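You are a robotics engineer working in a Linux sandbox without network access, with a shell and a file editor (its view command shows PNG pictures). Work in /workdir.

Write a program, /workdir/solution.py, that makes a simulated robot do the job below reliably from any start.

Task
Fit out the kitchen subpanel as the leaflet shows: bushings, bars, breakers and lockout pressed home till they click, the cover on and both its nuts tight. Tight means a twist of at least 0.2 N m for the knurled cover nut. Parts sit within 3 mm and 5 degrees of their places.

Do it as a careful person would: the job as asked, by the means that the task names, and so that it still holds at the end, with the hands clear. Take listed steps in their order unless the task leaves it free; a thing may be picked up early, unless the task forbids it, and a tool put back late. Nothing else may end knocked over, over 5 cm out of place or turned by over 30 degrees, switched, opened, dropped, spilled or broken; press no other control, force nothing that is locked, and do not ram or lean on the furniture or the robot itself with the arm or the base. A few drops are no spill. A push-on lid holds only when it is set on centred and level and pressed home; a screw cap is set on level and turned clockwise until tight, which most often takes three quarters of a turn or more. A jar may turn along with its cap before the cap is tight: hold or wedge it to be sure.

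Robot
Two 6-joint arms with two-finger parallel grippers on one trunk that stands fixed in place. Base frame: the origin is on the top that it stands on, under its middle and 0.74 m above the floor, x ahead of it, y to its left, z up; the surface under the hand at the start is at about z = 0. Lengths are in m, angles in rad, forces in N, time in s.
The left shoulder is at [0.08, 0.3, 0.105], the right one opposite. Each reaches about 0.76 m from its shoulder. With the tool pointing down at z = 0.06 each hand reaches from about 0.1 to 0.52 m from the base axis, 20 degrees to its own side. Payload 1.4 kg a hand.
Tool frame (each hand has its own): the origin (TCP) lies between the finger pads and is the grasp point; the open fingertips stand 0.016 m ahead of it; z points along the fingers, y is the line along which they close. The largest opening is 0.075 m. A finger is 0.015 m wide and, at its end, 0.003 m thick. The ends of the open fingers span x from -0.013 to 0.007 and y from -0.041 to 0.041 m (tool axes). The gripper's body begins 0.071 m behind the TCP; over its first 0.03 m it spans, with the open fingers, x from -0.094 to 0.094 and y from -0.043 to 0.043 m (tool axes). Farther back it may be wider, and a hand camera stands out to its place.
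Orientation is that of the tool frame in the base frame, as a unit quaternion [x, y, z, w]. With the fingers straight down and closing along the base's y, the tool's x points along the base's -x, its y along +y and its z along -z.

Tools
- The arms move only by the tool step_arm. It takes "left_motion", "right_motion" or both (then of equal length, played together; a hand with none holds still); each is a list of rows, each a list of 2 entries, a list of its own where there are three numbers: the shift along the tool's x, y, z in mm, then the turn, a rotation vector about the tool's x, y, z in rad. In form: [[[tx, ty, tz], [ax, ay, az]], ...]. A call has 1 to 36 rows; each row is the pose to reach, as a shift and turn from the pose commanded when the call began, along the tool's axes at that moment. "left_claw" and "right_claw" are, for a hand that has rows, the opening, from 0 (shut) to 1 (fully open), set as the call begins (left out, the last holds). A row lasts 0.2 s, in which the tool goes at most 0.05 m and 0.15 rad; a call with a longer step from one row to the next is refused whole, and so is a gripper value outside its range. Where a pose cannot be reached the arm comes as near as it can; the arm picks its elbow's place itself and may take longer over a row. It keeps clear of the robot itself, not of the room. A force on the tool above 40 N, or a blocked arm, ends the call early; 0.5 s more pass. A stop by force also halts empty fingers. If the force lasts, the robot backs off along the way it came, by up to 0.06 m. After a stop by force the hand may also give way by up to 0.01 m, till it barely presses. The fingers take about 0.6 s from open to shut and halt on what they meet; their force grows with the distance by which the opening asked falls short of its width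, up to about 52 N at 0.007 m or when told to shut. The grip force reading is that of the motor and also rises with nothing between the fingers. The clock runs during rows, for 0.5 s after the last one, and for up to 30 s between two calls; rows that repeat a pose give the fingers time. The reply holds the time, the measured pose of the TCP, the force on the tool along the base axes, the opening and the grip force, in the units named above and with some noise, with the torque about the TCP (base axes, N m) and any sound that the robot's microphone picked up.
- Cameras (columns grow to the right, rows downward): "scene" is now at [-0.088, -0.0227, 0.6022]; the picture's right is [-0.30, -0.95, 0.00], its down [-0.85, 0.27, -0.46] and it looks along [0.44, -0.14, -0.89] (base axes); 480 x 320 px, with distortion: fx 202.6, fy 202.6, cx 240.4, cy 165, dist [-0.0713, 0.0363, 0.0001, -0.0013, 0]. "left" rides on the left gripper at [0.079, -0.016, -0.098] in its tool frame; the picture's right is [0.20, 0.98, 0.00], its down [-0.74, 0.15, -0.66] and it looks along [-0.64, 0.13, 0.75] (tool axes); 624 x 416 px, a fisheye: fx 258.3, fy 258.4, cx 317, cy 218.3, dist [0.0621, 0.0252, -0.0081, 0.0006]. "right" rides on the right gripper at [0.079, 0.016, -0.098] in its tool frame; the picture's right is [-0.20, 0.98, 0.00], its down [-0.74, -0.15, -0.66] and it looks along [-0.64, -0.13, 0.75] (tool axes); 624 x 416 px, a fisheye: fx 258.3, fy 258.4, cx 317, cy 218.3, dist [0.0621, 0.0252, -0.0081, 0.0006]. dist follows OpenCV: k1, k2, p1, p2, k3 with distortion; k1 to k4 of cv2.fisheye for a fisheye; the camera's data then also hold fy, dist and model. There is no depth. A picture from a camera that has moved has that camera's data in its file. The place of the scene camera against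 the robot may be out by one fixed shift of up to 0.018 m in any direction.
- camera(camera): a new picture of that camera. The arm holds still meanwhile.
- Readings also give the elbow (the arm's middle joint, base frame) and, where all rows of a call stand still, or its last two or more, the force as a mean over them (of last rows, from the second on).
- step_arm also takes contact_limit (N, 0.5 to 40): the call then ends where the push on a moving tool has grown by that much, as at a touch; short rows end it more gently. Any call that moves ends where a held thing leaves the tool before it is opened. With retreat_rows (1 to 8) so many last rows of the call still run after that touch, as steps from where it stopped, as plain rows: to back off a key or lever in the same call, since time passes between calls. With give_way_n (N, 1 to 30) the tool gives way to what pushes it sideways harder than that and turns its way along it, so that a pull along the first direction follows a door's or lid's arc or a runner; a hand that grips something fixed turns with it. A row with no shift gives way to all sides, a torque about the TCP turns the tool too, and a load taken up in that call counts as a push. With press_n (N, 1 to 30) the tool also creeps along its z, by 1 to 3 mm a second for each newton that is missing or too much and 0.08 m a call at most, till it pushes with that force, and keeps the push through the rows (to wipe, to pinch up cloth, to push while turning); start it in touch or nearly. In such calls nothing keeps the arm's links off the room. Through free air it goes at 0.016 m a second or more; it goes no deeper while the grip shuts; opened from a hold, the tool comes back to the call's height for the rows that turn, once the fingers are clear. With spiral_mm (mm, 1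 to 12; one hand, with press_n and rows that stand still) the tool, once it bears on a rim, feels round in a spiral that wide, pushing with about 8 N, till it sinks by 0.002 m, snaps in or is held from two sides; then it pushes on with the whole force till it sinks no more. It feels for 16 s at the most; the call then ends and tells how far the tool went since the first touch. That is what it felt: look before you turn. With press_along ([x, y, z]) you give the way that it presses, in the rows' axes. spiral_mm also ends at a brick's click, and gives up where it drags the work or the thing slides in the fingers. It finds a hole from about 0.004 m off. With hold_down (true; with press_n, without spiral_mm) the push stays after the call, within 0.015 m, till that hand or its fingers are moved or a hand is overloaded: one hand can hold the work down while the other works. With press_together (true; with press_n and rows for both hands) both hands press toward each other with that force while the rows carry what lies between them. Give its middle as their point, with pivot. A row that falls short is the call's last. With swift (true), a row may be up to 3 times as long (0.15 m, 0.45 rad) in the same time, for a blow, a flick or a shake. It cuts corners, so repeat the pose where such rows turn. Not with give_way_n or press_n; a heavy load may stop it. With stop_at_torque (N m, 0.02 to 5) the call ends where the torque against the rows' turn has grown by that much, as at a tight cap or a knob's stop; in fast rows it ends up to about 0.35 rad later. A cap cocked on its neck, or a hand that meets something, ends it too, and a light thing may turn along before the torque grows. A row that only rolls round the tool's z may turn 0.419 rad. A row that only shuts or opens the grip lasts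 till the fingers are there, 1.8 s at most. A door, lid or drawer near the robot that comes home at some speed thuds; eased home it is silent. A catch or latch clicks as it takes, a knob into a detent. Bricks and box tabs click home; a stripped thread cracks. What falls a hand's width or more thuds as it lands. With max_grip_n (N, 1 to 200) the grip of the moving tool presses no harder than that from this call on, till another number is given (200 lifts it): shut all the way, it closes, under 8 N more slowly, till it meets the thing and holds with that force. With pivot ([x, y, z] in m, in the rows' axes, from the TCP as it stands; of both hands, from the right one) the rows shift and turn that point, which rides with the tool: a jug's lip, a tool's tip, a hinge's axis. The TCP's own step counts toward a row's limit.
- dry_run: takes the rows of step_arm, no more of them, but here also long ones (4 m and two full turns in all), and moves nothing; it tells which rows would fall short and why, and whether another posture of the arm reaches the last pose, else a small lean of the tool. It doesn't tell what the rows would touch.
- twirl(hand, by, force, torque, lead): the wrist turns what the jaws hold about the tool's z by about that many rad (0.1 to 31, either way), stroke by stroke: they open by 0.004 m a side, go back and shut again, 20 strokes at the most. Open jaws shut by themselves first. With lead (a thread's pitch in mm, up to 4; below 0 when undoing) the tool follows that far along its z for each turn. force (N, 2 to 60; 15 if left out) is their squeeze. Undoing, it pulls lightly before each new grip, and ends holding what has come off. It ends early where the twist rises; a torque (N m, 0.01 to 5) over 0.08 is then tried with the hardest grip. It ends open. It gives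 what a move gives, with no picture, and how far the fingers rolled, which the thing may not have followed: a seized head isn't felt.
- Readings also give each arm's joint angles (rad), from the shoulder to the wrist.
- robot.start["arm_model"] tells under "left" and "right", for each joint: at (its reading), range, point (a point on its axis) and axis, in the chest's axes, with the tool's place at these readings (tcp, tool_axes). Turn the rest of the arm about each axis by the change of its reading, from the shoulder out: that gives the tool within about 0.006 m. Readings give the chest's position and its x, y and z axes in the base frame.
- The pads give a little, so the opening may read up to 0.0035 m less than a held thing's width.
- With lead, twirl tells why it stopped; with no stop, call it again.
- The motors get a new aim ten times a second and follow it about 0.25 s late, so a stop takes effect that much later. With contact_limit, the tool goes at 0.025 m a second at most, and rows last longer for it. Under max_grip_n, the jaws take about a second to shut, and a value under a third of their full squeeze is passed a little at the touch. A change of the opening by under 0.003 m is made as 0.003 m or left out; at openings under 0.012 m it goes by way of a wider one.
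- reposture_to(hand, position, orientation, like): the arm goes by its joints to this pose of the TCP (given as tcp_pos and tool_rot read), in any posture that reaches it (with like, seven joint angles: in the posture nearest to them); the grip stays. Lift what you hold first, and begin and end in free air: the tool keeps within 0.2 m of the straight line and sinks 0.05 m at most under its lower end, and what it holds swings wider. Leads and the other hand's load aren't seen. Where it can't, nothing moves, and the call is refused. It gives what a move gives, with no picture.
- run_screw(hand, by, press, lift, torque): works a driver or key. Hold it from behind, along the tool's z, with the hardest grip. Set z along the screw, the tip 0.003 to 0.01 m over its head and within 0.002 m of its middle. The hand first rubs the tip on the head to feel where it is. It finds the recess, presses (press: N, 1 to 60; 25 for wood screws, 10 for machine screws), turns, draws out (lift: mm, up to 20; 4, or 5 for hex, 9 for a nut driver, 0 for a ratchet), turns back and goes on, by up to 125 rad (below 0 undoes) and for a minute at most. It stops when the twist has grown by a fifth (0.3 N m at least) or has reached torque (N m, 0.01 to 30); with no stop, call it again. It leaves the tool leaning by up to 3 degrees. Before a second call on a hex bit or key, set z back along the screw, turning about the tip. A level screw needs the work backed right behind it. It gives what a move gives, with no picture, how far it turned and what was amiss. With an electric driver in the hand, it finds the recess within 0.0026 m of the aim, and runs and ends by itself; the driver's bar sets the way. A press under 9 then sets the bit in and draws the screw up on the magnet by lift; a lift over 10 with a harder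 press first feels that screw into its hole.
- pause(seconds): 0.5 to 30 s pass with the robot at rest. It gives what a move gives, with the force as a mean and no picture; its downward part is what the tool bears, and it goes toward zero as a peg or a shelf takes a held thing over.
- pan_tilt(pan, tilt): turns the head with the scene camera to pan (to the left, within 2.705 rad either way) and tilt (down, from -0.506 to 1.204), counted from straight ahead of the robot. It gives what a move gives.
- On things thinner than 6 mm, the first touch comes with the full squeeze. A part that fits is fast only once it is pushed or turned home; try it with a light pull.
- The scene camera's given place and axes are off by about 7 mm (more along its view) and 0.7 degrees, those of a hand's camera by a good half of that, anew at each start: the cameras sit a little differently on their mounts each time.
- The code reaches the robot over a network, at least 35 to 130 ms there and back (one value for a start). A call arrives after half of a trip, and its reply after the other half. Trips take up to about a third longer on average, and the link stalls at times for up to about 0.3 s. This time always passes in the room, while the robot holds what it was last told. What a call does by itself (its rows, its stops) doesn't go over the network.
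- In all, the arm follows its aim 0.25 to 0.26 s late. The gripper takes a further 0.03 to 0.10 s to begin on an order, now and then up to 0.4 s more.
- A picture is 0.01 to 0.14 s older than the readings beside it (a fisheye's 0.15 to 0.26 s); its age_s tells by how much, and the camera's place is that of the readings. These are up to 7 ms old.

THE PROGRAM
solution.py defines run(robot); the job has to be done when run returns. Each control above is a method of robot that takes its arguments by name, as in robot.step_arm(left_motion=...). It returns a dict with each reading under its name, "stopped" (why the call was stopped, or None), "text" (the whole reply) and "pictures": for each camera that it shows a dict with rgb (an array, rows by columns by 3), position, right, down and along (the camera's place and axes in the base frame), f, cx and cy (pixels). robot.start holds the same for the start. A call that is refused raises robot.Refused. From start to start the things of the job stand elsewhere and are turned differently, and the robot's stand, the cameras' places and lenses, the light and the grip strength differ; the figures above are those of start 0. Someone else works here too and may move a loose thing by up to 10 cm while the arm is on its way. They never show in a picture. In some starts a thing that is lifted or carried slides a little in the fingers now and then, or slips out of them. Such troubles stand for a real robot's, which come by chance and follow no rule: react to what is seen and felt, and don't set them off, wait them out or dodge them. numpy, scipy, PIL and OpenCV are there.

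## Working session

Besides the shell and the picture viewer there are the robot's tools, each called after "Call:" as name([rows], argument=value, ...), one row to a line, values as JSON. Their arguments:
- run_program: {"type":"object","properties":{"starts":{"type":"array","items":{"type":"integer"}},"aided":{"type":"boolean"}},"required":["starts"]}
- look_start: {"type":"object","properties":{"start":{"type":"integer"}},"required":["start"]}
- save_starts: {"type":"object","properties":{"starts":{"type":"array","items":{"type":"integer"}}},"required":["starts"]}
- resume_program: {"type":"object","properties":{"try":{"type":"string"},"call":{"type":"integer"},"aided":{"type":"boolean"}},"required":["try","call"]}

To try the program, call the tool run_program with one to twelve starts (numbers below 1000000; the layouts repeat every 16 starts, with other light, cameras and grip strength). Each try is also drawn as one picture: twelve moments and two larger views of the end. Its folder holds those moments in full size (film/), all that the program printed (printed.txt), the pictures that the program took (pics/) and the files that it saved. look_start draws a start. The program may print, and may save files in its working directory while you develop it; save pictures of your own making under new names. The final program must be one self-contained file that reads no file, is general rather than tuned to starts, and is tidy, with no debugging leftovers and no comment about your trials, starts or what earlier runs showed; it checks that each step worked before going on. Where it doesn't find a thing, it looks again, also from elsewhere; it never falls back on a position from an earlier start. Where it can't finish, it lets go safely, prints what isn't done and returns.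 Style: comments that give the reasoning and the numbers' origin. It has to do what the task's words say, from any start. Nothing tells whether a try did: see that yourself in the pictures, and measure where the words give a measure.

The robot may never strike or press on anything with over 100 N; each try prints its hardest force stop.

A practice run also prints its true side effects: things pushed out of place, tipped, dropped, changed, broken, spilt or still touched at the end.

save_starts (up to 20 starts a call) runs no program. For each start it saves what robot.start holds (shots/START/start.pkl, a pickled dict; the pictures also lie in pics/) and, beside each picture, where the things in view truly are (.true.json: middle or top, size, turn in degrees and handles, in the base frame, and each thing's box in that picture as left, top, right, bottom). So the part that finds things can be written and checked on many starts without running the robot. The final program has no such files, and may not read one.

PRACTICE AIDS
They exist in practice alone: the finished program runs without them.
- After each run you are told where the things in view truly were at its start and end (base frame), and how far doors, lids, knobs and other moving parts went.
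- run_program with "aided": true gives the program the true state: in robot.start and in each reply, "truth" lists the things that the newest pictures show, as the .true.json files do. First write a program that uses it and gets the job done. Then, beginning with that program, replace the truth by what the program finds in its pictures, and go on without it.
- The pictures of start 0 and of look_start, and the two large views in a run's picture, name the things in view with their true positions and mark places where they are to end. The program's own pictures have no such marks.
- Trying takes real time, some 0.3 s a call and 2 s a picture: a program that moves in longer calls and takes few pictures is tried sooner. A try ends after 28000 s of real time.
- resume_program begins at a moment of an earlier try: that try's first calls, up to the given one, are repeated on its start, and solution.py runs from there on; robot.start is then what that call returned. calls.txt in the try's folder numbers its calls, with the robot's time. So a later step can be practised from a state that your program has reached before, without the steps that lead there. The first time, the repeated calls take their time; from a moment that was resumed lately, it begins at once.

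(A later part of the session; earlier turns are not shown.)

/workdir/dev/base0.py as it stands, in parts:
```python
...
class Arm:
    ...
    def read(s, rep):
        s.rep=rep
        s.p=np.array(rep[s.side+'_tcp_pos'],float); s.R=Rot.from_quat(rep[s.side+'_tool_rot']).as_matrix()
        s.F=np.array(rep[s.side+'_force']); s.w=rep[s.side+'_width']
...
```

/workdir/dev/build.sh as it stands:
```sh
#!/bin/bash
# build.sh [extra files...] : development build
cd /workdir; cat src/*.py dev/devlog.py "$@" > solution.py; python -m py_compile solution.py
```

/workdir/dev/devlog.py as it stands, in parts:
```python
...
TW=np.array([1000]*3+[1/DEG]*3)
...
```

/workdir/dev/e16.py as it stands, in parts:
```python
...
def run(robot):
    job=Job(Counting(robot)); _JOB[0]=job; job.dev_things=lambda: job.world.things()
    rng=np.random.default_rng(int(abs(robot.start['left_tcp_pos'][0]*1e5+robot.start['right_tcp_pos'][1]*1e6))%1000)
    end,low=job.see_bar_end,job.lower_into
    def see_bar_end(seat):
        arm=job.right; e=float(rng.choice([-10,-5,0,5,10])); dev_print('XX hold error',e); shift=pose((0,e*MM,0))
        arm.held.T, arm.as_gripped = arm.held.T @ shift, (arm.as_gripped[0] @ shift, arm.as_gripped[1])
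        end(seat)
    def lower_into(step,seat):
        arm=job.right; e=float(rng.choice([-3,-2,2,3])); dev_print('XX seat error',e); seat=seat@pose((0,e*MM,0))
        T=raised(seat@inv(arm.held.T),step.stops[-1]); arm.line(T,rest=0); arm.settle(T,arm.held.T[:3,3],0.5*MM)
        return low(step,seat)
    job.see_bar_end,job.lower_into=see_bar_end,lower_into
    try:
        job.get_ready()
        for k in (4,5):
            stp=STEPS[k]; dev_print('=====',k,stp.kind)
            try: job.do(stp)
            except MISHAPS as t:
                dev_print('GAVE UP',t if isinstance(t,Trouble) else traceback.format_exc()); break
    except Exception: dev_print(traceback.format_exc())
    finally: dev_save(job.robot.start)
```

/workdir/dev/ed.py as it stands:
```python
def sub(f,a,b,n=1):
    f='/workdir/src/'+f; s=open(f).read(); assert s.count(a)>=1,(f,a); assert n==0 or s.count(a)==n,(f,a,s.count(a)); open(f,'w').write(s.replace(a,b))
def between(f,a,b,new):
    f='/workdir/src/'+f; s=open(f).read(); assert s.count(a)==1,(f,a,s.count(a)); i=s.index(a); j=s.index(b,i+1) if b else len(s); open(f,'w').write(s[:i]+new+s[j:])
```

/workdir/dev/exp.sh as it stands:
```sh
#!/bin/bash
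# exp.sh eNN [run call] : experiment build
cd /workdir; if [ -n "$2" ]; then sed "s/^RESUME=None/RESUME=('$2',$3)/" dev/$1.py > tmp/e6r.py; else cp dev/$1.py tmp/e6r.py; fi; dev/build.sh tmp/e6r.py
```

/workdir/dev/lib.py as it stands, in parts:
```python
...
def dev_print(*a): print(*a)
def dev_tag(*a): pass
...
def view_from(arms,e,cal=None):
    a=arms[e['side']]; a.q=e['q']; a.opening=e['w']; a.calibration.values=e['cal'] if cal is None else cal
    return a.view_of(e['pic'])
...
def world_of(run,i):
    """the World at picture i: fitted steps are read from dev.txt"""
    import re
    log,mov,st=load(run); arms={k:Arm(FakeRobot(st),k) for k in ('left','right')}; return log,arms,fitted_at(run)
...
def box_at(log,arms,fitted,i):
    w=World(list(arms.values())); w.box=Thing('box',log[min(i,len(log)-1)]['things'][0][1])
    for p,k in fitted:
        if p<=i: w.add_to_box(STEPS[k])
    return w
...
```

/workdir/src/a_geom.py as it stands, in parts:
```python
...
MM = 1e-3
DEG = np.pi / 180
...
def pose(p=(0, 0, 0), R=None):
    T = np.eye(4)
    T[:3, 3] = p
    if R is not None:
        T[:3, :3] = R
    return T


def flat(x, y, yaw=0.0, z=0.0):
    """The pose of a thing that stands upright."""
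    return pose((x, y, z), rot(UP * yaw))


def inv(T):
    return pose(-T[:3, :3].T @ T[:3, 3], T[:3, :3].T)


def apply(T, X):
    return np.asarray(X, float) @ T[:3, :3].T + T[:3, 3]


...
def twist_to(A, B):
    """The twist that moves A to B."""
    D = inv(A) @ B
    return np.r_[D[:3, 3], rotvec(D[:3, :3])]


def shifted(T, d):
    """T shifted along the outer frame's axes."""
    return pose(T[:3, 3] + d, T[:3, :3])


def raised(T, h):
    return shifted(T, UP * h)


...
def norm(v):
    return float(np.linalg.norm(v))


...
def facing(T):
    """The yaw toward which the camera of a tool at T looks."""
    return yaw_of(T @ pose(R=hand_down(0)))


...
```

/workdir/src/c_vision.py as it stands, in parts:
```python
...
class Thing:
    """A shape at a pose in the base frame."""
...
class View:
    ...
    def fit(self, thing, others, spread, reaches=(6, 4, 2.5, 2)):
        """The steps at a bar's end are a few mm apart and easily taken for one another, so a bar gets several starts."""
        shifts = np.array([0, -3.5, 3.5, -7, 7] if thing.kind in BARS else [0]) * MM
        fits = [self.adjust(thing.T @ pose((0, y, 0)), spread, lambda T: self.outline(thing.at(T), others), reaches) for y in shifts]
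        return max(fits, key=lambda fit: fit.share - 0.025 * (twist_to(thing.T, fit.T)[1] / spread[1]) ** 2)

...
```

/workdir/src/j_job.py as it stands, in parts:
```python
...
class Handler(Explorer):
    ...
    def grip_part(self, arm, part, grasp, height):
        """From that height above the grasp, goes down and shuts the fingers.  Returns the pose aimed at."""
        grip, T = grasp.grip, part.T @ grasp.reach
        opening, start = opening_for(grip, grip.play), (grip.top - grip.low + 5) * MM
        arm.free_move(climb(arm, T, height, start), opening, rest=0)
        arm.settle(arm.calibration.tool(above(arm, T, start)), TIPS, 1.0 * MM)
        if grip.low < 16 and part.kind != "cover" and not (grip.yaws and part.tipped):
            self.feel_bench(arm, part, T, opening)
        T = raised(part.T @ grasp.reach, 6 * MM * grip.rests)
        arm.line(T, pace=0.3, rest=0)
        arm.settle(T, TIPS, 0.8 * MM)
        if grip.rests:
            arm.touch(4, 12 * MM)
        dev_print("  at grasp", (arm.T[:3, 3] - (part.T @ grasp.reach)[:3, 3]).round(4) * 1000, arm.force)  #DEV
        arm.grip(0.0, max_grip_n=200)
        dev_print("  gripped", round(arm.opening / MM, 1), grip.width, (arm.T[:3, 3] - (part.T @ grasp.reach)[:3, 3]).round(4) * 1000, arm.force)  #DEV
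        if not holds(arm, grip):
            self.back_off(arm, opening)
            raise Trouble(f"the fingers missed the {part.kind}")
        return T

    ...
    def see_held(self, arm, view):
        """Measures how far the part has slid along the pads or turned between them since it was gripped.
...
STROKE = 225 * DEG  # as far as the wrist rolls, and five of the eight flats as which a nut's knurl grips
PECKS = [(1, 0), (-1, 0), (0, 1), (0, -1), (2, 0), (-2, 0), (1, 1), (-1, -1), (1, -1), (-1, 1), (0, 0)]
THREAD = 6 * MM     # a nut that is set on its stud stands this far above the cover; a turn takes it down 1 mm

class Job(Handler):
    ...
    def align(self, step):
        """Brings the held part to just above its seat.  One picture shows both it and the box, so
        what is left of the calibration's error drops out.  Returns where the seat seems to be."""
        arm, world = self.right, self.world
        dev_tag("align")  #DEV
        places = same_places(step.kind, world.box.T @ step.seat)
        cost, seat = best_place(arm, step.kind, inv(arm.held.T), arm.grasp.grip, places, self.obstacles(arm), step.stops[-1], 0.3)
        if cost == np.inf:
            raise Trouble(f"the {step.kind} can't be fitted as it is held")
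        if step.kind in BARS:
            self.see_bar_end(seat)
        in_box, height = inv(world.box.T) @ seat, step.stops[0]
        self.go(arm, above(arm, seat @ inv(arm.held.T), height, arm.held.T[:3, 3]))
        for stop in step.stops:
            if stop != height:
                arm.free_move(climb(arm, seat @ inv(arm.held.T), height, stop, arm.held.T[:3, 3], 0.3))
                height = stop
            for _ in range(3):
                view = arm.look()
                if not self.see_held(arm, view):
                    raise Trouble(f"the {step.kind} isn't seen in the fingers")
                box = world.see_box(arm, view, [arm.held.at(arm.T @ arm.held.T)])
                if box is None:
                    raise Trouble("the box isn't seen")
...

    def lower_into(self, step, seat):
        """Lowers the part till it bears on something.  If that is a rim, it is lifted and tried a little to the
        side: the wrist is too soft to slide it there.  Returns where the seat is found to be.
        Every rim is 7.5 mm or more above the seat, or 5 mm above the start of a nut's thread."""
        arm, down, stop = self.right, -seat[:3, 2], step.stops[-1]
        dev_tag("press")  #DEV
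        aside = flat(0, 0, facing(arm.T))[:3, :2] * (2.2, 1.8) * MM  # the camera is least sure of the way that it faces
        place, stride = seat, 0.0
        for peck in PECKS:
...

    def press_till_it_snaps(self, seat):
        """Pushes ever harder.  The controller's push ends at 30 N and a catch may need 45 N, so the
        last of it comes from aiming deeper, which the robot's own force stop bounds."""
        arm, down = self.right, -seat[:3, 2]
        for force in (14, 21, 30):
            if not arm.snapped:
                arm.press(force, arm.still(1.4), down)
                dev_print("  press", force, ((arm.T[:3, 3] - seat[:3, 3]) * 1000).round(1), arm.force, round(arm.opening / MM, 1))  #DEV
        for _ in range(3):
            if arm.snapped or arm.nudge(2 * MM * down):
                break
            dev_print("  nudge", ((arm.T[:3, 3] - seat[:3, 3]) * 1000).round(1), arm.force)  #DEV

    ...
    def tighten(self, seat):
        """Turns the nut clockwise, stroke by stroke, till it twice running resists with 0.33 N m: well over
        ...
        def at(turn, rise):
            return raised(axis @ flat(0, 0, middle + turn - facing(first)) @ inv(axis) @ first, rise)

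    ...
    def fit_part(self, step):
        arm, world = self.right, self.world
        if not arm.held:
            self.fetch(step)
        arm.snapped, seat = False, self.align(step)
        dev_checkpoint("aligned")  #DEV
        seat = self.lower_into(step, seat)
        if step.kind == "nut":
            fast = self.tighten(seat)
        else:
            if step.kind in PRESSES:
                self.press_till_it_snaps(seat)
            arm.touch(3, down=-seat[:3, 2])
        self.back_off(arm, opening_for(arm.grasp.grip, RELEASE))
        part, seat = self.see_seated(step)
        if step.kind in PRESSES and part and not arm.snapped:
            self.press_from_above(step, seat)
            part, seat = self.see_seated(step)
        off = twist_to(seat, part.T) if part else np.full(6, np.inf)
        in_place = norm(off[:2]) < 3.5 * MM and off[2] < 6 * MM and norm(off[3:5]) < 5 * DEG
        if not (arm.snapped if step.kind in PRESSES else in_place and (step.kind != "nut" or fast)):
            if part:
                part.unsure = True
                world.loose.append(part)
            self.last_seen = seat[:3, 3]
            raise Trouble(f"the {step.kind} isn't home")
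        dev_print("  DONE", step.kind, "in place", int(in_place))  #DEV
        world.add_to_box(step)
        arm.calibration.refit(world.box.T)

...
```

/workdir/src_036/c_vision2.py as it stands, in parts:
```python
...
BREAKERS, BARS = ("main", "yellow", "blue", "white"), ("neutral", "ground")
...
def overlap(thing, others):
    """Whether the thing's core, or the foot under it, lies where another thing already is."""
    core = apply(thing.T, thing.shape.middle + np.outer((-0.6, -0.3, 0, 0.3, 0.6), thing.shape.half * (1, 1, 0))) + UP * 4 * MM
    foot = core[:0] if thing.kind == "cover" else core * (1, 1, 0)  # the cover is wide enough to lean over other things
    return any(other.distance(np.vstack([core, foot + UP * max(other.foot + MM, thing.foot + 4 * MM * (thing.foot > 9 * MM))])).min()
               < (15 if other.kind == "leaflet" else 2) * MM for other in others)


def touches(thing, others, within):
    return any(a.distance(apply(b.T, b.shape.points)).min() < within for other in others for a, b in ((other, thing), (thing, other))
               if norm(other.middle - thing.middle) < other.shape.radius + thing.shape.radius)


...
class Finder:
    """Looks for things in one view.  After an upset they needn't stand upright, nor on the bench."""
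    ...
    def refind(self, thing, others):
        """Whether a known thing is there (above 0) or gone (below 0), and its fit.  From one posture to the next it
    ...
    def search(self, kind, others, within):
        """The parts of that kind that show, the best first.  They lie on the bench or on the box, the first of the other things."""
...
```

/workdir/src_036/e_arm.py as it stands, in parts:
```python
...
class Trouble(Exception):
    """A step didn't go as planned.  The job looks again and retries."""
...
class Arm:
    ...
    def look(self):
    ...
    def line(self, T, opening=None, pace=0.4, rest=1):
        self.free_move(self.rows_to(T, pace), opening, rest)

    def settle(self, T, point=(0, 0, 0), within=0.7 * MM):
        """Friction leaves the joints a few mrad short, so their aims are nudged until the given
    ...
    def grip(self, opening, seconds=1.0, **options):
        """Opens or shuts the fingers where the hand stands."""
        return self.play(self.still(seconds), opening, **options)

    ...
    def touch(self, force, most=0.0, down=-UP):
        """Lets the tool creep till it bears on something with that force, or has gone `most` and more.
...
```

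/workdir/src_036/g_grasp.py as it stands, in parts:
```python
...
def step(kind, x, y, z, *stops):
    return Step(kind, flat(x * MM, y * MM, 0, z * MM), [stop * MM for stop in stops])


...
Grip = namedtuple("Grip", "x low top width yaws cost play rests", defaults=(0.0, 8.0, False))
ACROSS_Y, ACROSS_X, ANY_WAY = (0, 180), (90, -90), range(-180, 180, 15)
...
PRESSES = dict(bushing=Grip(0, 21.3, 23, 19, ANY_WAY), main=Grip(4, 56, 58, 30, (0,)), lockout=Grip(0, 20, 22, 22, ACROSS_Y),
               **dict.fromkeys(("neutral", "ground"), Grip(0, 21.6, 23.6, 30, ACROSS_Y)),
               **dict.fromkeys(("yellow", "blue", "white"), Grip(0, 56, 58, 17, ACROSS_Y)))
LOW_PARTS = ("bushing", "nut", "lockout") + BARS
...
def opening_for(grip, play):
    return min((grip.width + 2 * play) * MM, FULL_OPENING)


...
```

```bash
cd /workdir; awk '/===== 5/{f=1} f' runs/039_start237/dev.txt | grep -v "    see\|note\|SLID\|  box" | sed 's/  */ /g' | cut -c1-130 | sed -n 1,70p
```

```text
[196s p27 m80] ===== 5 ground
[207s p28 m82] pick left ground 81 [-3.2 -1.5 -0.6 -0. 0. -0.6] z -5.8 cost 1.11 lean 0.0 0.0 play 8.0 0
[210s p29 m83] pick left ground 21 [-0. -2.7 1.9 -0. -0. -0.5] z -3.9 cost 1.11 lean 0.0 0.0 play 8.0 0
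[220s p29 m90] bench -0.5 [-3.8 1.2 -0.5]
[224s p29 m95] at grasp [-0.9 -0.2 -0.4] [3.9 0.1 0.4]
[226s p29 m96] gripped 9.0 10.4 [ 0.4 -0.4 0.8] [-4.8 0.7 -0.3]
[226s p30 m96] hold 0.75 83 [ 0.6 0.3 0. -0.1 -0.8 -0.3]
[228s p30 m97] set down at [ 0.2 -0.02 0. ] up [0. 0. 1.] 0.42 [-0.99 1.13 -1.42 0.24 -0.07 0.96]
[235s p31 m98] held 704 0.63 [-0.1 0.2 -0.8] 0.66 [-0.2 0.5 -0.4] 9.0
[243s p31 m102] down [ 0.5 -0.4 -1. 0.1 0. 0. ] [-0.6 0.1 0.9]
[257s p33 m106] pick right ground 77 [-3.5 0.1 1.6 -0. 0. 0.3] z 0.6 cost 0.32 lean 0.0 0.0 play 8.0 0
[259s p34 m107] pick right ground 21 [ 0.4 -0.2 -0.6 0. -0. -0.1] z 0.0 cost 0.32 lean 0.0 0.0 play 8.0 0
[269s p34 m114] bench 0.6 [-0.6 0. 0.3]
[272s p34 m117] at grasp [ 0.4 -0.3 0.1] [ 0. 1.5 -1.7]
[274s p34 m118] gripped 9.0 10.4 [ 0.2 -0.7 0.5] [ 1.6 3.5 -0.2]
[274s p35 m118] hold 0.72 83 [-1.3 -0.3 -0.1 0.1 -0.5 0.1]
[276s p35 m119] XX hold error 0.0
[281s p36 m120] held 666 0.59 [ 0.2 -0.6 0.4] 0.62 [ 0.2 -0.5 0.4] 9.0
[281s p36 m120] bar end 0.0 0.8
[286s p37 m121] held 664 0.55 [ 0.2 -0.5 0.4] 0.56 [-0.1 -0.2 -0.1] 9.0
[286s p37 m121] align ground 14 [-0.4 2.2 2.5 -0.4 -0.3 -0.3]
[289s p37 m125] ckpt 162 aligned
[289s p37 m125] XX seat error -3.0
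[295s p38 m130] held 654 0.55 [ 0.1 -0.8 3.8] 0.58 [ 0.4 -1.4 4.4] 9.0
[295s p38 m130] lowered (0, 0) [-0.1 -1.7 5.6 -3.5 -0.3 0.4] [-2.8 0.4 -0.7]
[305s p40 m138] held 653 0.52 [ 0.8 -1.8 5. ] 0.55 [ 1.3 -2.4 6.2] 9.0
[305s p40 m138] lowered (0.0, 1.8) [ 0.2 1.4 5. -0.8 -0.4 0.5] [-1.6 0.5 2. ]
[313s p42 m146] held 645 0.58 [ 1. -2.7 7. ] 0.57 [ 0.2 -1.5 5.8] 9.0
[313s p42 m146] lowered (0.0, -2.2) [-0.6 -3.4 8.4 -1.8 -0.2 0.2] [-1.6 0.8 1.1]
[319s p44 m151] held 637 0.61 [ 1.9 -3.9 10.4] 0.56 [-0.5 -1.1 8. ] 9.0
[319s p44 m151] lowered (0.0, -0.4) [-1.2 -3.8 9.1 -3.3 -0.2 -0.1] [-3.2 0.7 -0.5]
[326s p46 m156] held 634 0.62 [ 1.9 -4.3 10.2] 0.55 [ 0.3 -2.1 8.8] 9.0
[326s p46 m156] lowered (0.0, 1.4) [-0.2 0.5 7.2 -0.1 -0.3 -0.1] [-1.3 -0.7 4. ]
[334s p48 m164] held 637 0.59 [ 2. -4.6 9.4] 0.55 [ 0.1 -1.9 7.7] 9.0
[334s p48 m164] lowered (-0.0, 4.4) [-0.4 4.2 9. 0.8 -0.1 -0.4] [ 0.7 -0.8 1.2]
[340s p50 m169] held 634 0.63 [ 1.9 -4.5 10.7] 0.51 [ 0.1 -2. 8.9] 9.0
[340s p50 m169] lowered (0.0, -4.4) [-1.7 -4.8 10.8 -1.4 -0.1 0.2] [-2.4 -0.4 -0.9]
[349s p52 m177] held 623 0.60 [ 1.5 -4.3 11.6] 0.52 [-0.2 -2.1 10. ] 9.0
[349s p52 m177] lowered (0.0, -2.6) [-1.4 -3.9 10.5 -1.3 -0.3 -0.1] [-2.4 -0.4 0. ]
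[354s p54 m182] held 625 0.59 [ 1.6 -4.5 11.4] 0.53 [-0.5 -1.8 9.5] 9.0
[354s p54 m182] lowered (0.0, -0.8) [ 0. 0.5 7.2 0.9 -0.5 -0.2] [-1.4 0.4 3.2]
[360s p56 m187] held 624 0.60 [ 1.9 -4.7 11.8] 0.55 [-0.4 -2. 9.5] 9.0
[360s p56 m187] lowered (1.8, 2.2) [ 0.5 0.8 7.2 -0.9 -0.2 0.2] [-4. 0. 2.2]
[369s p58 m195] held 625 0.54 [ 1.9 -5. 11.8] 0.49 [-0.6 -2.2 9.2] 9.0
[369s p58 m195] lowered (-1.8, -2.2) [-0.3 -0.4 8.1 0.5 -0.5 0.5] [2.2 1.6 2.1]
[374s p59 m201] TROUBLE the ground doesn't go in
[374s p59 m201] ckpt 260 trouble
[376s p60 m202] XX hold error -5.0
[380s p61 m203] held 621 0.69 [ 1.2 -4. 11.1] 0.67 [ 0.6 -3. 10.7] 9.0
[380s p61 m203] bar end -6.0 0.89
[384s p62 m204] held 624 0.58 [ 1.4 -4.2 11.3] 0.54 [-0.4 -2. 9.6] 9.0
[384s p62 m204] align ground 14 [-1.1 1.1 0.3 -0.3 0.2 -0.2]
[388s p62 m208] ckpt 270 aligned
[388s p62 m208] XX seat error 3.0
[393s p63 m213] held 628 0.60 [ 1.9 -4.8 10.7] 0.57 [-0.2 -2.2 8.8] 9.0
[393s p63 m213] lowered (0, 0) [-0.1 -0.3 9.7 0.7 -0.3 0.2] [-2.6 -1.7 -0.3]
[399s p65 m218] held 626 0.61 [ 2.5 -5.4 11.5] 0.55 [-0.2 -2.1 8.6] 9.0
[399s p65 m218] lowered (0.0, 2.2) [-0.6 1.1 10.2 -0.6 -0.3 -0.2] [-1.1 -0.4 1.9]
[407s p67 m226] held 631 0.63 [ 2.6 -5.6 11.3] 0.59 [-0.1 -2.1 8.9] 9.0
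[407s p67 m226] lowered (-0.0, -2.2) [ 0. -1.7 10.1 0.4 -0.4 0.1] [-1.7 -1.7 0.8]
[416s p69 m234] held 623 0.62 [ 2.6 -5.7 11.9] 0.60 [-0.6 -1.7 8.5] 9.0
[416s p69 m234] lowered (-1.8, 0.0) [-3.8 -1.2 11.8 -0.8 -0.1 -0.1] [2.8 2. 3.2]
[424s p71 m241] held 635 0.57 [ 2.5 -5.4 10.4] 0.53 [ 0.3 -2.5 8.3] 9.0
[424s p71 m241] lowered (1.8, -0.0) [-0.4 0.3 8.8 1.5 -0. 0.6] [-2.1 -0.1 -0.3]
[431s p73 m248] held 633 0.61 [ 2.5 -5.3 9.4] 0.58 [ 0.7 -2.8 7.6] 9.0
[431s p73 m248] lowered (1.8, -1.8) [ 0.5 -2. 8.7 1.2 0.4 -0.4] [-1.8 -0.4 -0.4]
[440s p75 m256] held 635 0.62 [ 2.3 -5.2 9.1] 0.57 [ 1. -3.3 7.8] 9.0
[440s p75 m256] lowered (1.8, -3.6) [ 0.6 -4.5 8. -0.5 0.1 0.1] [-2.8 -0.9 2.5]
[446s p77 m261] held 634 0.60 [ 2.5 -5.4 9.1] 0.56 [ 0.3 -2.5 6.9] 9.0
[446s p77 m261] lowered (-1.8, 2.2) [ 0.1 2.5 9.9 0.2 -0.5 0.2] [3.2 0.6 3.2]
```

```bash
cd /workdir; cat > /tmp/top.py <<'E'
import sys,glob,re,collections
C=collections.Counter(); F=collections.defaultdict(list)
for d in sorted(glob.glob('/workdir/runs/0[23]*')):
    if d.split('/')[-1][:3] in('038',): continue
    try: L=open(d+'/dev.txt').read().split('\n')
    except: continue
    kind=None; top=False; low=None; last=None
    for l in L:
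        if '=====' in l: kind=l.split('=====')[1].split()[1]; top=False
        if 'lowered' in l: low=re.search(r'\) \[(.*?)\]',l).group(1).split()
        m=re.search(r'  (press \d+|nudge) ',l)
        if m: last=m.group(1)
        if 'on top' in l: top=True
        if 'DONE' in l or 'TROUBLE' in l:
            if top: print(d[-12:],kind,low,l.split(']',1)[1][:40])
            elif 'DONE' in l and kind in('neutral','ground'): C[last]+=1
            top=False; last=None
print(C)
E
python /tmp/top.py
```

```text
025_start114 bushing ['-0.1', '0.4', '-2.', '-0.2', '0.1', '0.1']  TROUBLE the bushing isn't home
025_start114 bushing ['-1.4', '-0.6', '-0.6', '0.1', '0.1', '0.1']  TROUBLE the bushing isn't home
025_start114 blue ['-0.3', '-0.5', '0.7', '-0.1', '-0.1', '-0.1']    DONE blue in place 1
026_start200 ground ['0.3', '2.5', '4.7', '0.5', '-0.1', '0.2']  TROUBLE the ground isn't home
026_start208 blue ['-0.5', '0.9', '0.8', '0.2', '-0.4', '0.1']    DONE blue in place 1
028_start214 white ['5.6', '1.1', '3.7', '0.4', '-0.8', '0.1']    DONE white in place 1
028_start217 yellow ['-0.', '0.3', '1.4', '0.3', '-0.3', '-0.1']    DONE yellow in place 1
028_start218 neutral ['-0.2', '1.4', '4.9', '-0.7', '0.2', '0.7']  TROUBLE the neutral isn't home
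028_start220 yellow ['-0.1', '0.3', '1.8', '0.', '-0.2', '-0.']    DONE yellow in place 1
031_start232 neutral ['-1.', '2.4', '4.1', '-1.6', '0.1', '0.1']  TROUBLE the neutral isn't home
36_start1046 white ['0.8', '-0.1', '1.9', '0.1', '-0.4', '0.1']    DONE white in place 1
036_start237 neutral ['-0.', '-0.4', '4.1', '-1.4', '-0.', '0.4']  TROUBLE the neutral isn't home
036_start240 yellow ['-0.5', '-0.4', '1.4', '0.', '-0.4', '-0.']    DONE yellow in place 1
036_start241 neutral ['-0.8', '-3.9', '3.2', '-0.1', '0.3', '-0.2']  TROUBLE the neutral isn't home
039_start241 neutral ['-1.1', '-0.4', '-5.7', '-0.2', '0.2', '-0.1']  TROUBLE the neutral isn't home
Counter({None: 52, 'press 14': 24, 'press 30': 22, 'press 21': 16, 'nudge': 2})
```

```bash
cd /workdir/dev; cat > /tmp/p1.py <<'E'
from ed import *
between('j_job.py','''    def lower_into(self, step, seat):''','''    def press_till_it_snaps''','''    def hop(self, step, place):
        """Lifts the part off a rim and brings it over another place: the wrist is too soft to slide it there."""
        arm, stop = self.right, step.stops[-1]
        height = twist_to(place, arm.T @ arm.held.T)[2]
        if height > stop - 0.5 * MM:
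            raise Trouble(f"the {step.kind} meets something too soon")
        arm.look()  #DEV
        T = raised(place @ inv(arm.held.T), max(stop, height + 3.5 * MM))
        arm.line(raised(arm.T, max(stop - height, 3.5 * MM)), rest=0)
        arm.line(T, rest=0)
        arm.settle(T, arm.held.T[:3, 3], 0.5 * MM)

    def lower_into(self, step, seat):
        """Lowers the part till it bears on something, and if that is a rim, tries a little to the side.  Returns where
        the seat is found to be.  Every rim is 7.5 mm or more above the seat, or 5 mm above the start of a nut's thread."""
        arm, place = self.right, seat
        dev_tag("press")  #DEV
        for peck in PECKS @ flat(0, 0, facing(arm.T))[:3, :2].T:
            arm.touch(5, step.stops[-1] + 4 * MM, -seat[:3, 2])
            off = twist_to(seat, arm.T @ arm.held.T)
            dev_print("  lowered", "(0, 0)" if place is seat else tuple((twist_to(seat, place)[:2] / MM).round(1).tolist()), (off * TW).round(1), arm.force)  #DEV
            if arm.snapped or off[2] < (THREAD + 2.5 * MM if step.kind == "nut" else 5 * MM) and norm(off[3:5]) < 2.2 * DEG:
                return place
            self.hop(step, place := shifted(seat, peck))
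        raise Trouble(f"the {step.kind} doesn't go in")

    def press_bar_in(self, step, seat):
        """A holder takes its bar from only 1 mm off, and the bar's height tells too little, so it is held till its catch is heard.
        With one end on the rim it tips between the pads.  Then it is tried toward its low end, half as far after going past."""
        arm, place, stride = self.right, seat, 0.0
        dev_tag("press")  #DEV

        def bear(force, most=0.0):
            arm.touch(force, most, -seat[:3, 2])
            if not arm.snapped:
                self.see_held(arm, arm.look())
            dev_print("  lowered", "(0, 0)" if place is seat else tuple((twist_to(seat, place)[:2] / MM).round(1).tolist()), (twist_to(seat, arm.T @ arm.held.T) * TW).round(1), arm.force)  #DEV
            return twist_to(seat, arm.T @ arm.held.T)

        for peck in PECKS @ flat(0, 0, facing(arm.T))[:3, :2].T:
            off = bear(10, step.stops[-1] + 4 * MM)
            if not arm.snapped and abs(off[3]) < 2.2 * DEG and off[2] < 8 * MM:  # as high as the rim
                self.press_till_it_snaps(seat)
                off = bear(3)
            if arm.snapped:
                return
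            if abs(off[3]) > 1.2 * DEG:
                stride = -np.sign(off[3]) * max(abs(stride or 1.8 * MM) / (1 + (stride * off[3] > 0)), 0.7 * MM)
            self.hop(step, place := place @ pose((0, stride, 0)) if abs(off[3]) > 1.2 * DEG else shifted(seat, peck))
        raise Trouble(f"the {step.kind} doesn't go in")

''')
sub('j_job.py','''PECKS = [(1, 0), (-1, 0), (0, 1), (0, -1), (2, 0), (-2, 0), (1, 1), (-1, -1), (1, -1), (-1, 1), (0, 0)]
''','''# Where to try a part that stands on a rim: first along the way that the camera faces, of which it is least sure.
PECKS = np.array([(1, 0), (-1, 0), (0, 1), (0, -1), (2, 0), (-2, 0), (1, 1), (-1, -1), (1, -1), (-1, 1), (0, 0)]) * (2.2, 1.8) * MM
''')
sub('j_job.py','''        seat = self.lower_into(step, seat)
        if step.kind == "nut":
            fast = self.tighten(seat)
        else:
''','''        if step.kind in BARS:
            self.press_bar_in(step, seat)
        elif step.kind == "nut":
            fast = self.tighten(self.lower_into(step, seat))
        else:
            seat = self.lower_into(step, seat)
''')
sub('g_grasp.py','''               **dict.fromkeys(("neutral", "ground"), Grip(0, 21.6, 23.6, 30, ACROSS_Y)),
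''','')
E
grep -n "PRESSES" ../src/*.py
```

```text
../src/g_grasp.py:43:PRESSES = dict(bushing=Grip(0, 21.3, 23, 19, ANY_WAY), main=Grip(4, 56, 58, 30, (0,)), lockout=Grip(0, 20, 22, 22, ACROSS_Y),
../src/j_job.py:503:        arm, grip = self.right, PRESSES[step.kind]
../src/j_job.py:590:            if step.kind in PRESSES:
../src/j_job.py:595:        if step.kind in PRESSES and part and not arm.snapped:
../src/j_job.py:600:        if not (arm.snapped if step.kind in PRESSES else in_place and (step.kind != "nut" or fast)):
```

```bash
cd /workdir/dev; python - <<'E'
s=open('/tmp/p1.py').read()
s=s[:s.index("sub('g_grasp.py'")]
s+='''
sub('e_arm.py',"""        point of the tool stands where it should.  Height matters less than place.\\"\\"\\"
        for _ in range(4):
            off = (apply(T, point) - apply(self.T, point)) * (1, 1, 0.6)
            if norm(off) < within and norm(twist_to(self.T, T)[3:]) < 0.7 * DEG:
""","""        point of the tool stands where it should.  Height matters less than place.  A nudge ends
        anywhere within a mm or two, so the fewer are left, the less is asked.\\"\\"\\"
        for k in range(6):
            off = (apply(T, point) - apply(self.T, point)) * (1, 1, 0.6)
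            if norm(off) < within + k * 0.15 * MM and norm(twist_to(self.T, T)[3:]) < (0.7 + k * 0.15) * DEG:
""")
sub('j_job.py',"""            part.shunned.append(arm.T)
            raise
        self.world.loose.remove(part)""","""            part.shunned.append(arm.T)
            part.unsure = True  # the fingers may have knocked it over
            raise
        self.world.loose.remove(part)""")
sub('j_job.py',"part.facing, part.unsure = 1.0, not grip.yaws","part.facing, part.unsure = 1.0, self.world.upset")
sub('c_vision2.py',"""        sunk = 0.02 * max(0, -thing.foot / MM - 5) + 0.15 * overlap(thing, others)
        return (0.02 if kind == "lockout" else 0.05) * turns + aslant + sunk +""","""        sunk = 0.02 * max(0, -thing.foot / MM - 5) + 0.15 * overlap(thing, others)
        afloat = 0.15 * (thing.foot > 12 * MM and not touches(thing, others, 6 * MM))
        return (0.02 if kind == "lockout" else 0.05) * turns + aslant + sunk + afloat +""")
sub('c_vision2.py',"and none is sunk in the bench or in another thing.","and none floats or is sunk in the bench or in another thing.")
'''
open('/tmp/p1.py','w').write(s)
E
PYTHONPATH=. python /tmp/p1.py; grep -n "unsure\|upset" ../src/*.py | cut -c1-170; cat ../src/g_tipped.py
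```

```text
../src/c_vision.py:17:        self.unsure = False  # it may have fallen over, so each look tries all the ways to lie
../src/c_vision2.py:92:    """Looks for things in one view.  After an upset they needn't stand upright, nor on the bench."""
../src/c_vision2.py:94:    def __init__(self, view, upset=False):
../src/c_vision2.py:95:        self.view, self.upset, self.tint, self.maps = view, upset, tint(balanced(view)), {}
../src/c_vision2.py:107:            brightest = level + (0.75 if colour == "mirror" or colour == "black" and self.upset else 0.3)
../src/c_vision2.py:147:            if self.upset:  # only what has about the same colour explains a patch, give or take some pixels
../src/c_vision2.py:231:        if not self.upset or kind not in RESTS:
../src/c_vision2.py:242:        wider = [self.confirm(kind, T, others, (14, 10, 7, 5, 3, 2, 2)) for (mark, _), T in tried[:3] if self.upset and mark > 0.35]
../src/c_vision2.py:246:        """The best pose of a part whose mark is in line with that patch.  After an upset it may lie in any way on
../src/c_vision2.py:251:            return self.best_of(kind, [T for poses in found for match, T in poses[:2 if self.upset else 3] if match > least], others)
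../src/c_vision2.py:256:        if not self.upset:
../src/c_vision2.py:291:        if thing.unsure or doubt > 0.2:
../src/c_vision2.py:301:        found, least = [], 85 if self.upset and MARKS[kind].colour in ("white", "black") else 45
../src/h_world.py:19:        self.upset = False                # something has gone wrong, so parts may have fallen
../src/h_world.py:83:        finder, eye, held = Finder(view, self.upset), view.place[:3, 3], list(held)
../src/h_world.py:103:                    part.unsure = self.upset
../src/j_job.py:150:            part.unsure = True  # the fingers may have knocked it over
../src/j_job.py:277:        part.facing, part.unsure = 1.0, self.world.upset
../src/j_job.py:625:                part.unsure = True
../src/j_job.py:635:        arm, self.world.upset = self.out, True


# ----------------------------------------------------------------------------
# A part that has slipped out may have fallen over.  It is then pinched with the hand
# leaning one way, and set down with the hand leaning the other.
# ----------------------------------------------------------------------------

def pinch_faces(axis, x, y, z):
    """Two faces of a block that lie square to an axis: the axis, their distance, and points midway between them."""
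    solid = block(None, x, y, z)
    size = solid.hi - solid.lo
    spans = [[0] if k == axis else np.linspace(-1, 1, 3 if size[k] < 30 * MM else 5) * (size[k] / 2 - 2.5 * MM) for k in range(3)]
    return np.eye(3)[axis], size[axis] / MM, np.unique((solid.lo + solid.hi) / 2 + list(itertools.product(*spans)), axis=0)


def breaker_faces(half):
    return [pinch_faces(0, 23, half, (46, 56)), pinch_faces(1, 32, half, (20, 56)), pinch_faces(2, (-4, 23), half, (0, 56))]


# A round part lies with its x up, so its y is the diameter to take.
FACES = dict(bushing=[pinch_faces(1, 2.5, 15, (10.5, 21.3)), pinch_faces(1, 2.5, 9.7, (-1, 8))],
             nut=[pinch_faces(1, 2.5, 12.5, (0, 13.7)), pinch_faces(2, 10, 2.5, (0, 13.7))],
             lockout=[pinch_faces(axis, 8, 23.4, (0, 20)) for axis in range(3)],
             main=breaker_faces(26.3), cover=[pinch_faces(0, (-19.7, -6.5), 2.5, (12, 30))],
             **dict.fromkeys(BARS, [pinch_faces(2, 7, 36, (0, 21.6)), pinch_faces(0, 7, 36, (0, 12.3))]),
             **dict.fromkeys(("yellow", "blue", "white"), breaker_faces(12.4)))
PAD_FACE = np.array([(x, 0, z) for x in np.arange(-20, 7, 2) for z in np.arange(-5, 15, 2) if x > z - 20]) * MM
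# How far a part may still be tilted (rad) when it is let go: under half of what would tip it back.
SETTLES = dict(dict.fromkeys(SHAPES, 0.18), nut=0.54, bushing=0.27, lockout=0.27)

# A part's pose over the origin as it is let go, the one that it then falls into, and what that leaves to do.
Release = namedtuple("Release", "cost T rest")


def releases(kind):
    for up, turns in RESTS[kind]:
        rest = laid(kind, turn_onto(up, UP))
        yield Release(2 * turns, rest, rest)
        for tilt, axis in itertools.product(np.arange(0.09, SETTLES[kind] + 0.01, 0.09), np.vstack([np.eye(3)[:2], -np.eye(3)[:2]])):
            yield Release(2 * turns + 1.5 * tilt, laid(kind, rot(tilt * axis) @ rest[:3, :3]), rest)
    # A bar on its side can only be pinched from top to foot, as it is longer than the fingers open.  It is
    # stood on one end, leaning like a ladder, and let down on its foot.
    for tilt in (0.7, 0.85, 1.0, 1.15, -0.7, -0.85, -1.0, -1.15) * (kind in BARS):
        yield Release(abs(tilt), laid(kind, rot((tilt, 0, 0))), np.eye(4))


RELEASES = {kind: sorted(releases(kind), key=lambda release: release.cost) for kind in RESTS}


def clears_bench(hand, T):
    """Whether a hand at T is off the bench: its fingertips by 1.5 mm, and what is less sure by 6 mm."""
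    return (apply(T, hand[:, :3])[:, 2] - hand[:, 3] > np.where(hand[:, 2] > 0, 1.5 * MM, 6 * MM)).all()


def releases_for(arm, kind, hold, grip):
    """The ways to set down a part that is held like that, the best first."""
    hand = arm.hand(opening_for(grip, 6))
    return (release for release in RELEASES[kind] if (kind in BARS or abs(release.T[2] @ hold[:, 1]) < 0.15)
            and clears_bench(hand, release.T @ hold))


@functools.lru_cache(None)
def pinches(arm, kind, up):
    """The grasps of a part that lies with this direction of its own pointing up, the cheapest first."""
    lying, found = laid(kind, turn_onto(up, UP)), []
    height = apply(lying, SHAPES[kind].points)[:, 2].max()
    for (axis, width, points), sign in itertools.product(FACES[kind], (1, -1)):
        if abs(axis @ lying[2, :3]) > 0.7:
            continue
        grip, down = Grip(0, 0, height / MM, width, (), 0, 6.0), unit(axis * (axis @ lying[2, :3]) - lying[2, :3])
        hand, fingers = arm.hand(opening_for(grip, grip.play)), np.vstack(finger_points(opening_for(grip, 1)))
        for lean, point in itertools.product(np.arange(-8, 7) * 0.1, points):
            R = np.c_[np.cross(sign * axis, down), sign * axis, down] @ rot((0, lean, 0))
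            hold = pose(point - R @ (1 * MM, 0, 11 * MM), R)
            if not clears_bench(hand, lying @ hold):
                continue
            sweep = np.vstack([apply(hold, fingers) + h * lying[2, :3] for h in (0, 0.012, 0.03)])
            bearing = min((SHAPES[kind].distance(apply(hold, PAD_FACE + (0, side * width * MM / 2, 0))) < 0.5 * MM).sum() for side in (-1, 1))
            release = bearing >= 8 and SHAPES[kind].distance(sweep).min() > 0.5 * MM and next(releases_for(arm, kind, hold, grip), None)
            if release:
                cost = release.cost + 0.6 * abs(lean) + 0.3 * np.arccos(np.clip(-(release.T @ hold)[2, 2], -1, 1)) \
                    + 4 / bearing + 4 * norm(point - SHAPES[kind].middle)
                low = apply(lying @ hold, PAD)[:, 2].min()
                found += [Grasp(grip._replace(low=low / MM), hold, spin @ hold, cost)
                          for spin in same_places(kind, np.eye(4)) if norm(apply(spin, up) - up) < 0.05]
    return sorted(found, key=lambda grasp: grasp.cost)
```

```bash
cd /workdir/dev; cat > /tmp/p1.py <<'E'
from ed import *
sub('j_job.py',"""            part.unsure = True  # the fingers may have knocked it over
""","")
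sub('j_job.py',"""        opening, start = opening_for(grip, grip.play), (grip.top - grip.low + 5) * MM
""","""        opening, start = opening_for(grip, grip.play), (grip.top - grip.low + 5) * MM
        part.unsure = True  # if this fails, the fingers may have knocked it over
""")
E
PYTHONPATH=. python /tmp/p1.py
cat > t111.py <<'E'
from lib import *
log,arms,fitted=world_of(sys.argv[1],0); kind=sys.argv[2]
for i in map(int,sys.argv[3:]):
    e=log[i]; v=view_from(arms,e); w=box_at(log,arms,fitted,i)
    things=[Thing(k,T,w.box.shape if k=='box' else None) for k,T in e['things']]
    t=[t for t in things if t.kind==kind][0]; t.unsure=True; others=[o for o in things if o is not t]
    t0=time.time(); s,fit=Finder(v,True).refind(t,others); print(i,round(s,2),round(fit.share,2),fit.count,fit.T[2,:3].round(2),round(t.at(fit.T).foot/MM,1),round(time.time()-t0,1))
E
python t111.py 039_start241 neutral 15 16 17 19 20 21 25 26 27 28 36 37 38 39 40
```

```text
15 0.41 0.91 164 [-0.    0.01  1.  ] -4.8 1.5
16 0.3 0.86 160 [-0.    0.01  1.  ] -4.7 2.0
17 0.45 0.9 137 [ 1.   -0.01  0.07] -3.7 1.4
19 0.54 0.99 161 [0.99 0.1  0.05] -7.5 0.8
20 0.45 0.92 122 [ 1.   -0.02  0.04] -2.2 1.4
21 0.38 0.84 138 [ 1.    0.01 -0.03] -9.2 3.3
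25 0.46 0.91 185 [ 1.   -0.03  0.04] -2.2 1.7
26 0.38 0.83 130 [ 1.   -0.05  0.  ] -3.7 2.7
27 0.45 0.9 185 [0.99 0.1  0.05] -2.8 1.5
28 0.43 0.88 149 [0.99 0.03 0.12] -0.4 3.1
36 0.47 0.92 110 [ 0.96 -0.01 -0.29] 20.9 1.7
37 0.37 0.82 111 [ 0.97 -0.13 -0.19] 27.0 9.3
38 0.3 0.75 77 [ 0.94 -0.22 -0.26] 20.4 7.9
39 0.27 0.72 83 [0.01 0.22 0.98] 24.1 7.9
40 0.41 0.86 102 [ 1.   -0.08 -0.01] 13.2 8.2
```

```bash
cd /workdir; cat > /tmp/h.py <<'E'
import sys,glob,re,collections,numpy as np
F=collections.defaultdict(list)
for d in sorted(glob.glob('/workdir/runs/03[1679]*'))+sorted(glob.glob('/workdir/runs/028*')):
    for l in open(d+'/dev.txt'):
        m=re.search(r'pick \w+ (\w+) ',l)
        if m: kind=m.group(1)
        m=re.search(r' p(\d+) .*  hold ([\d.]+) (\d+)',l)
        if m: F[kind].append((float(m.group(2)),int(m.group(3)),d[-12:-8]+d[-3:],m.group(1)))
for k,v in F.items():
    v=sorted(x for x in v if x[1]>=25); print(k,len(v),np.percentile([x[0] for x in v],[10,50]).round(2),v[:4])
E
python /tmp/h.py; cd dev; ./exp.sh e16; sed -i 's/end,low=job.see_bar_end,job.lower_into/end,low=job.see_bar_end,job.press_bar_in/; s/job.see_bar_end,job.lower_into=see_bar_end,lower_into/job.see_bar_end,job.press_bar_in=see_bar_end,lower_into/; s/rng.choice(\[-3,-2,2,3\])/rng.choice([-4,-3,-2,2,3,4])/' e16.py; ./exp.sh e16
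```

```text
bushing 141 [0.82 0.92] [(0.68, 42, '031_226', '41'), (0.7, 49, '036_234', '42'), (0.7, 55, '028_217', '38'), (0.73, 28, '031_228', '42')]
neutral 73 [0.54 0.79] [(0.28, 91, '039_241', '30'), (0.41, 61, '039_241', '23'), (0.44, 104, '031_232', '64'), (0.46, 87, '036_237', '82')]
ground 85 [0.66 0.75] [(0.59, 87, '028_217', '53'), (0.63, 76, '039_225', '39'), (0.63, 78, '031_225', '86'), (0.64, 83, '031_231', '51')]
main 33 [0.68 0.8 ] [(0.28, 213, '028_215', '50'), (0.64, 219, '031_225', '95'), (0.65, 212, '028_221', '63'), (0.68, 216, '031_231', '56')]
yellow 104 [0.59 0.71] [(0.46, 155, '028_221', '68'), (0.55, 153, '036_234', '67'), (0.56, 147, '036_236', '82'), (0.56, 168, '036_242', '85')]
blue 69 [0.6  0.72] [(0.56, 156, '036_234', '72'), (0.56, 159, '028_221', '73'), (0.57, 175, '028_217', '73'), (0.58, 165, '036_243', '93')]
white 38 [0.89 0.96] [(0.83, 75, '031_229', '80'), (0.83, 76, '028_213', '72'), (0.87, 118, '031_225', '110'), (0.89, 115, '031_223', '87')]
cover 34 [0.84 0.88] [(0.8, 582, '036_236', '93'), (0.84, 566, '028_220', '95'), (0.84, 593, '036_238', '96'), (0.84, 607, '036_243', '99')]
nut 126 [0.59 0.71] [(0.21, 52, '028_211', '100'), (0.34, 54, '031_225', '147'), (0.41, 48, '031_224', '103'), (0.43, 56, '036_235', '106')]
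lockout 32 [0.77 0.87] [(0.73, 35, '028_209', '124'), (0.74, 36, '028_212', '135'), (0.76, 33, '036_236', '126'), (0.77, 32, '031_225', '157')]
```

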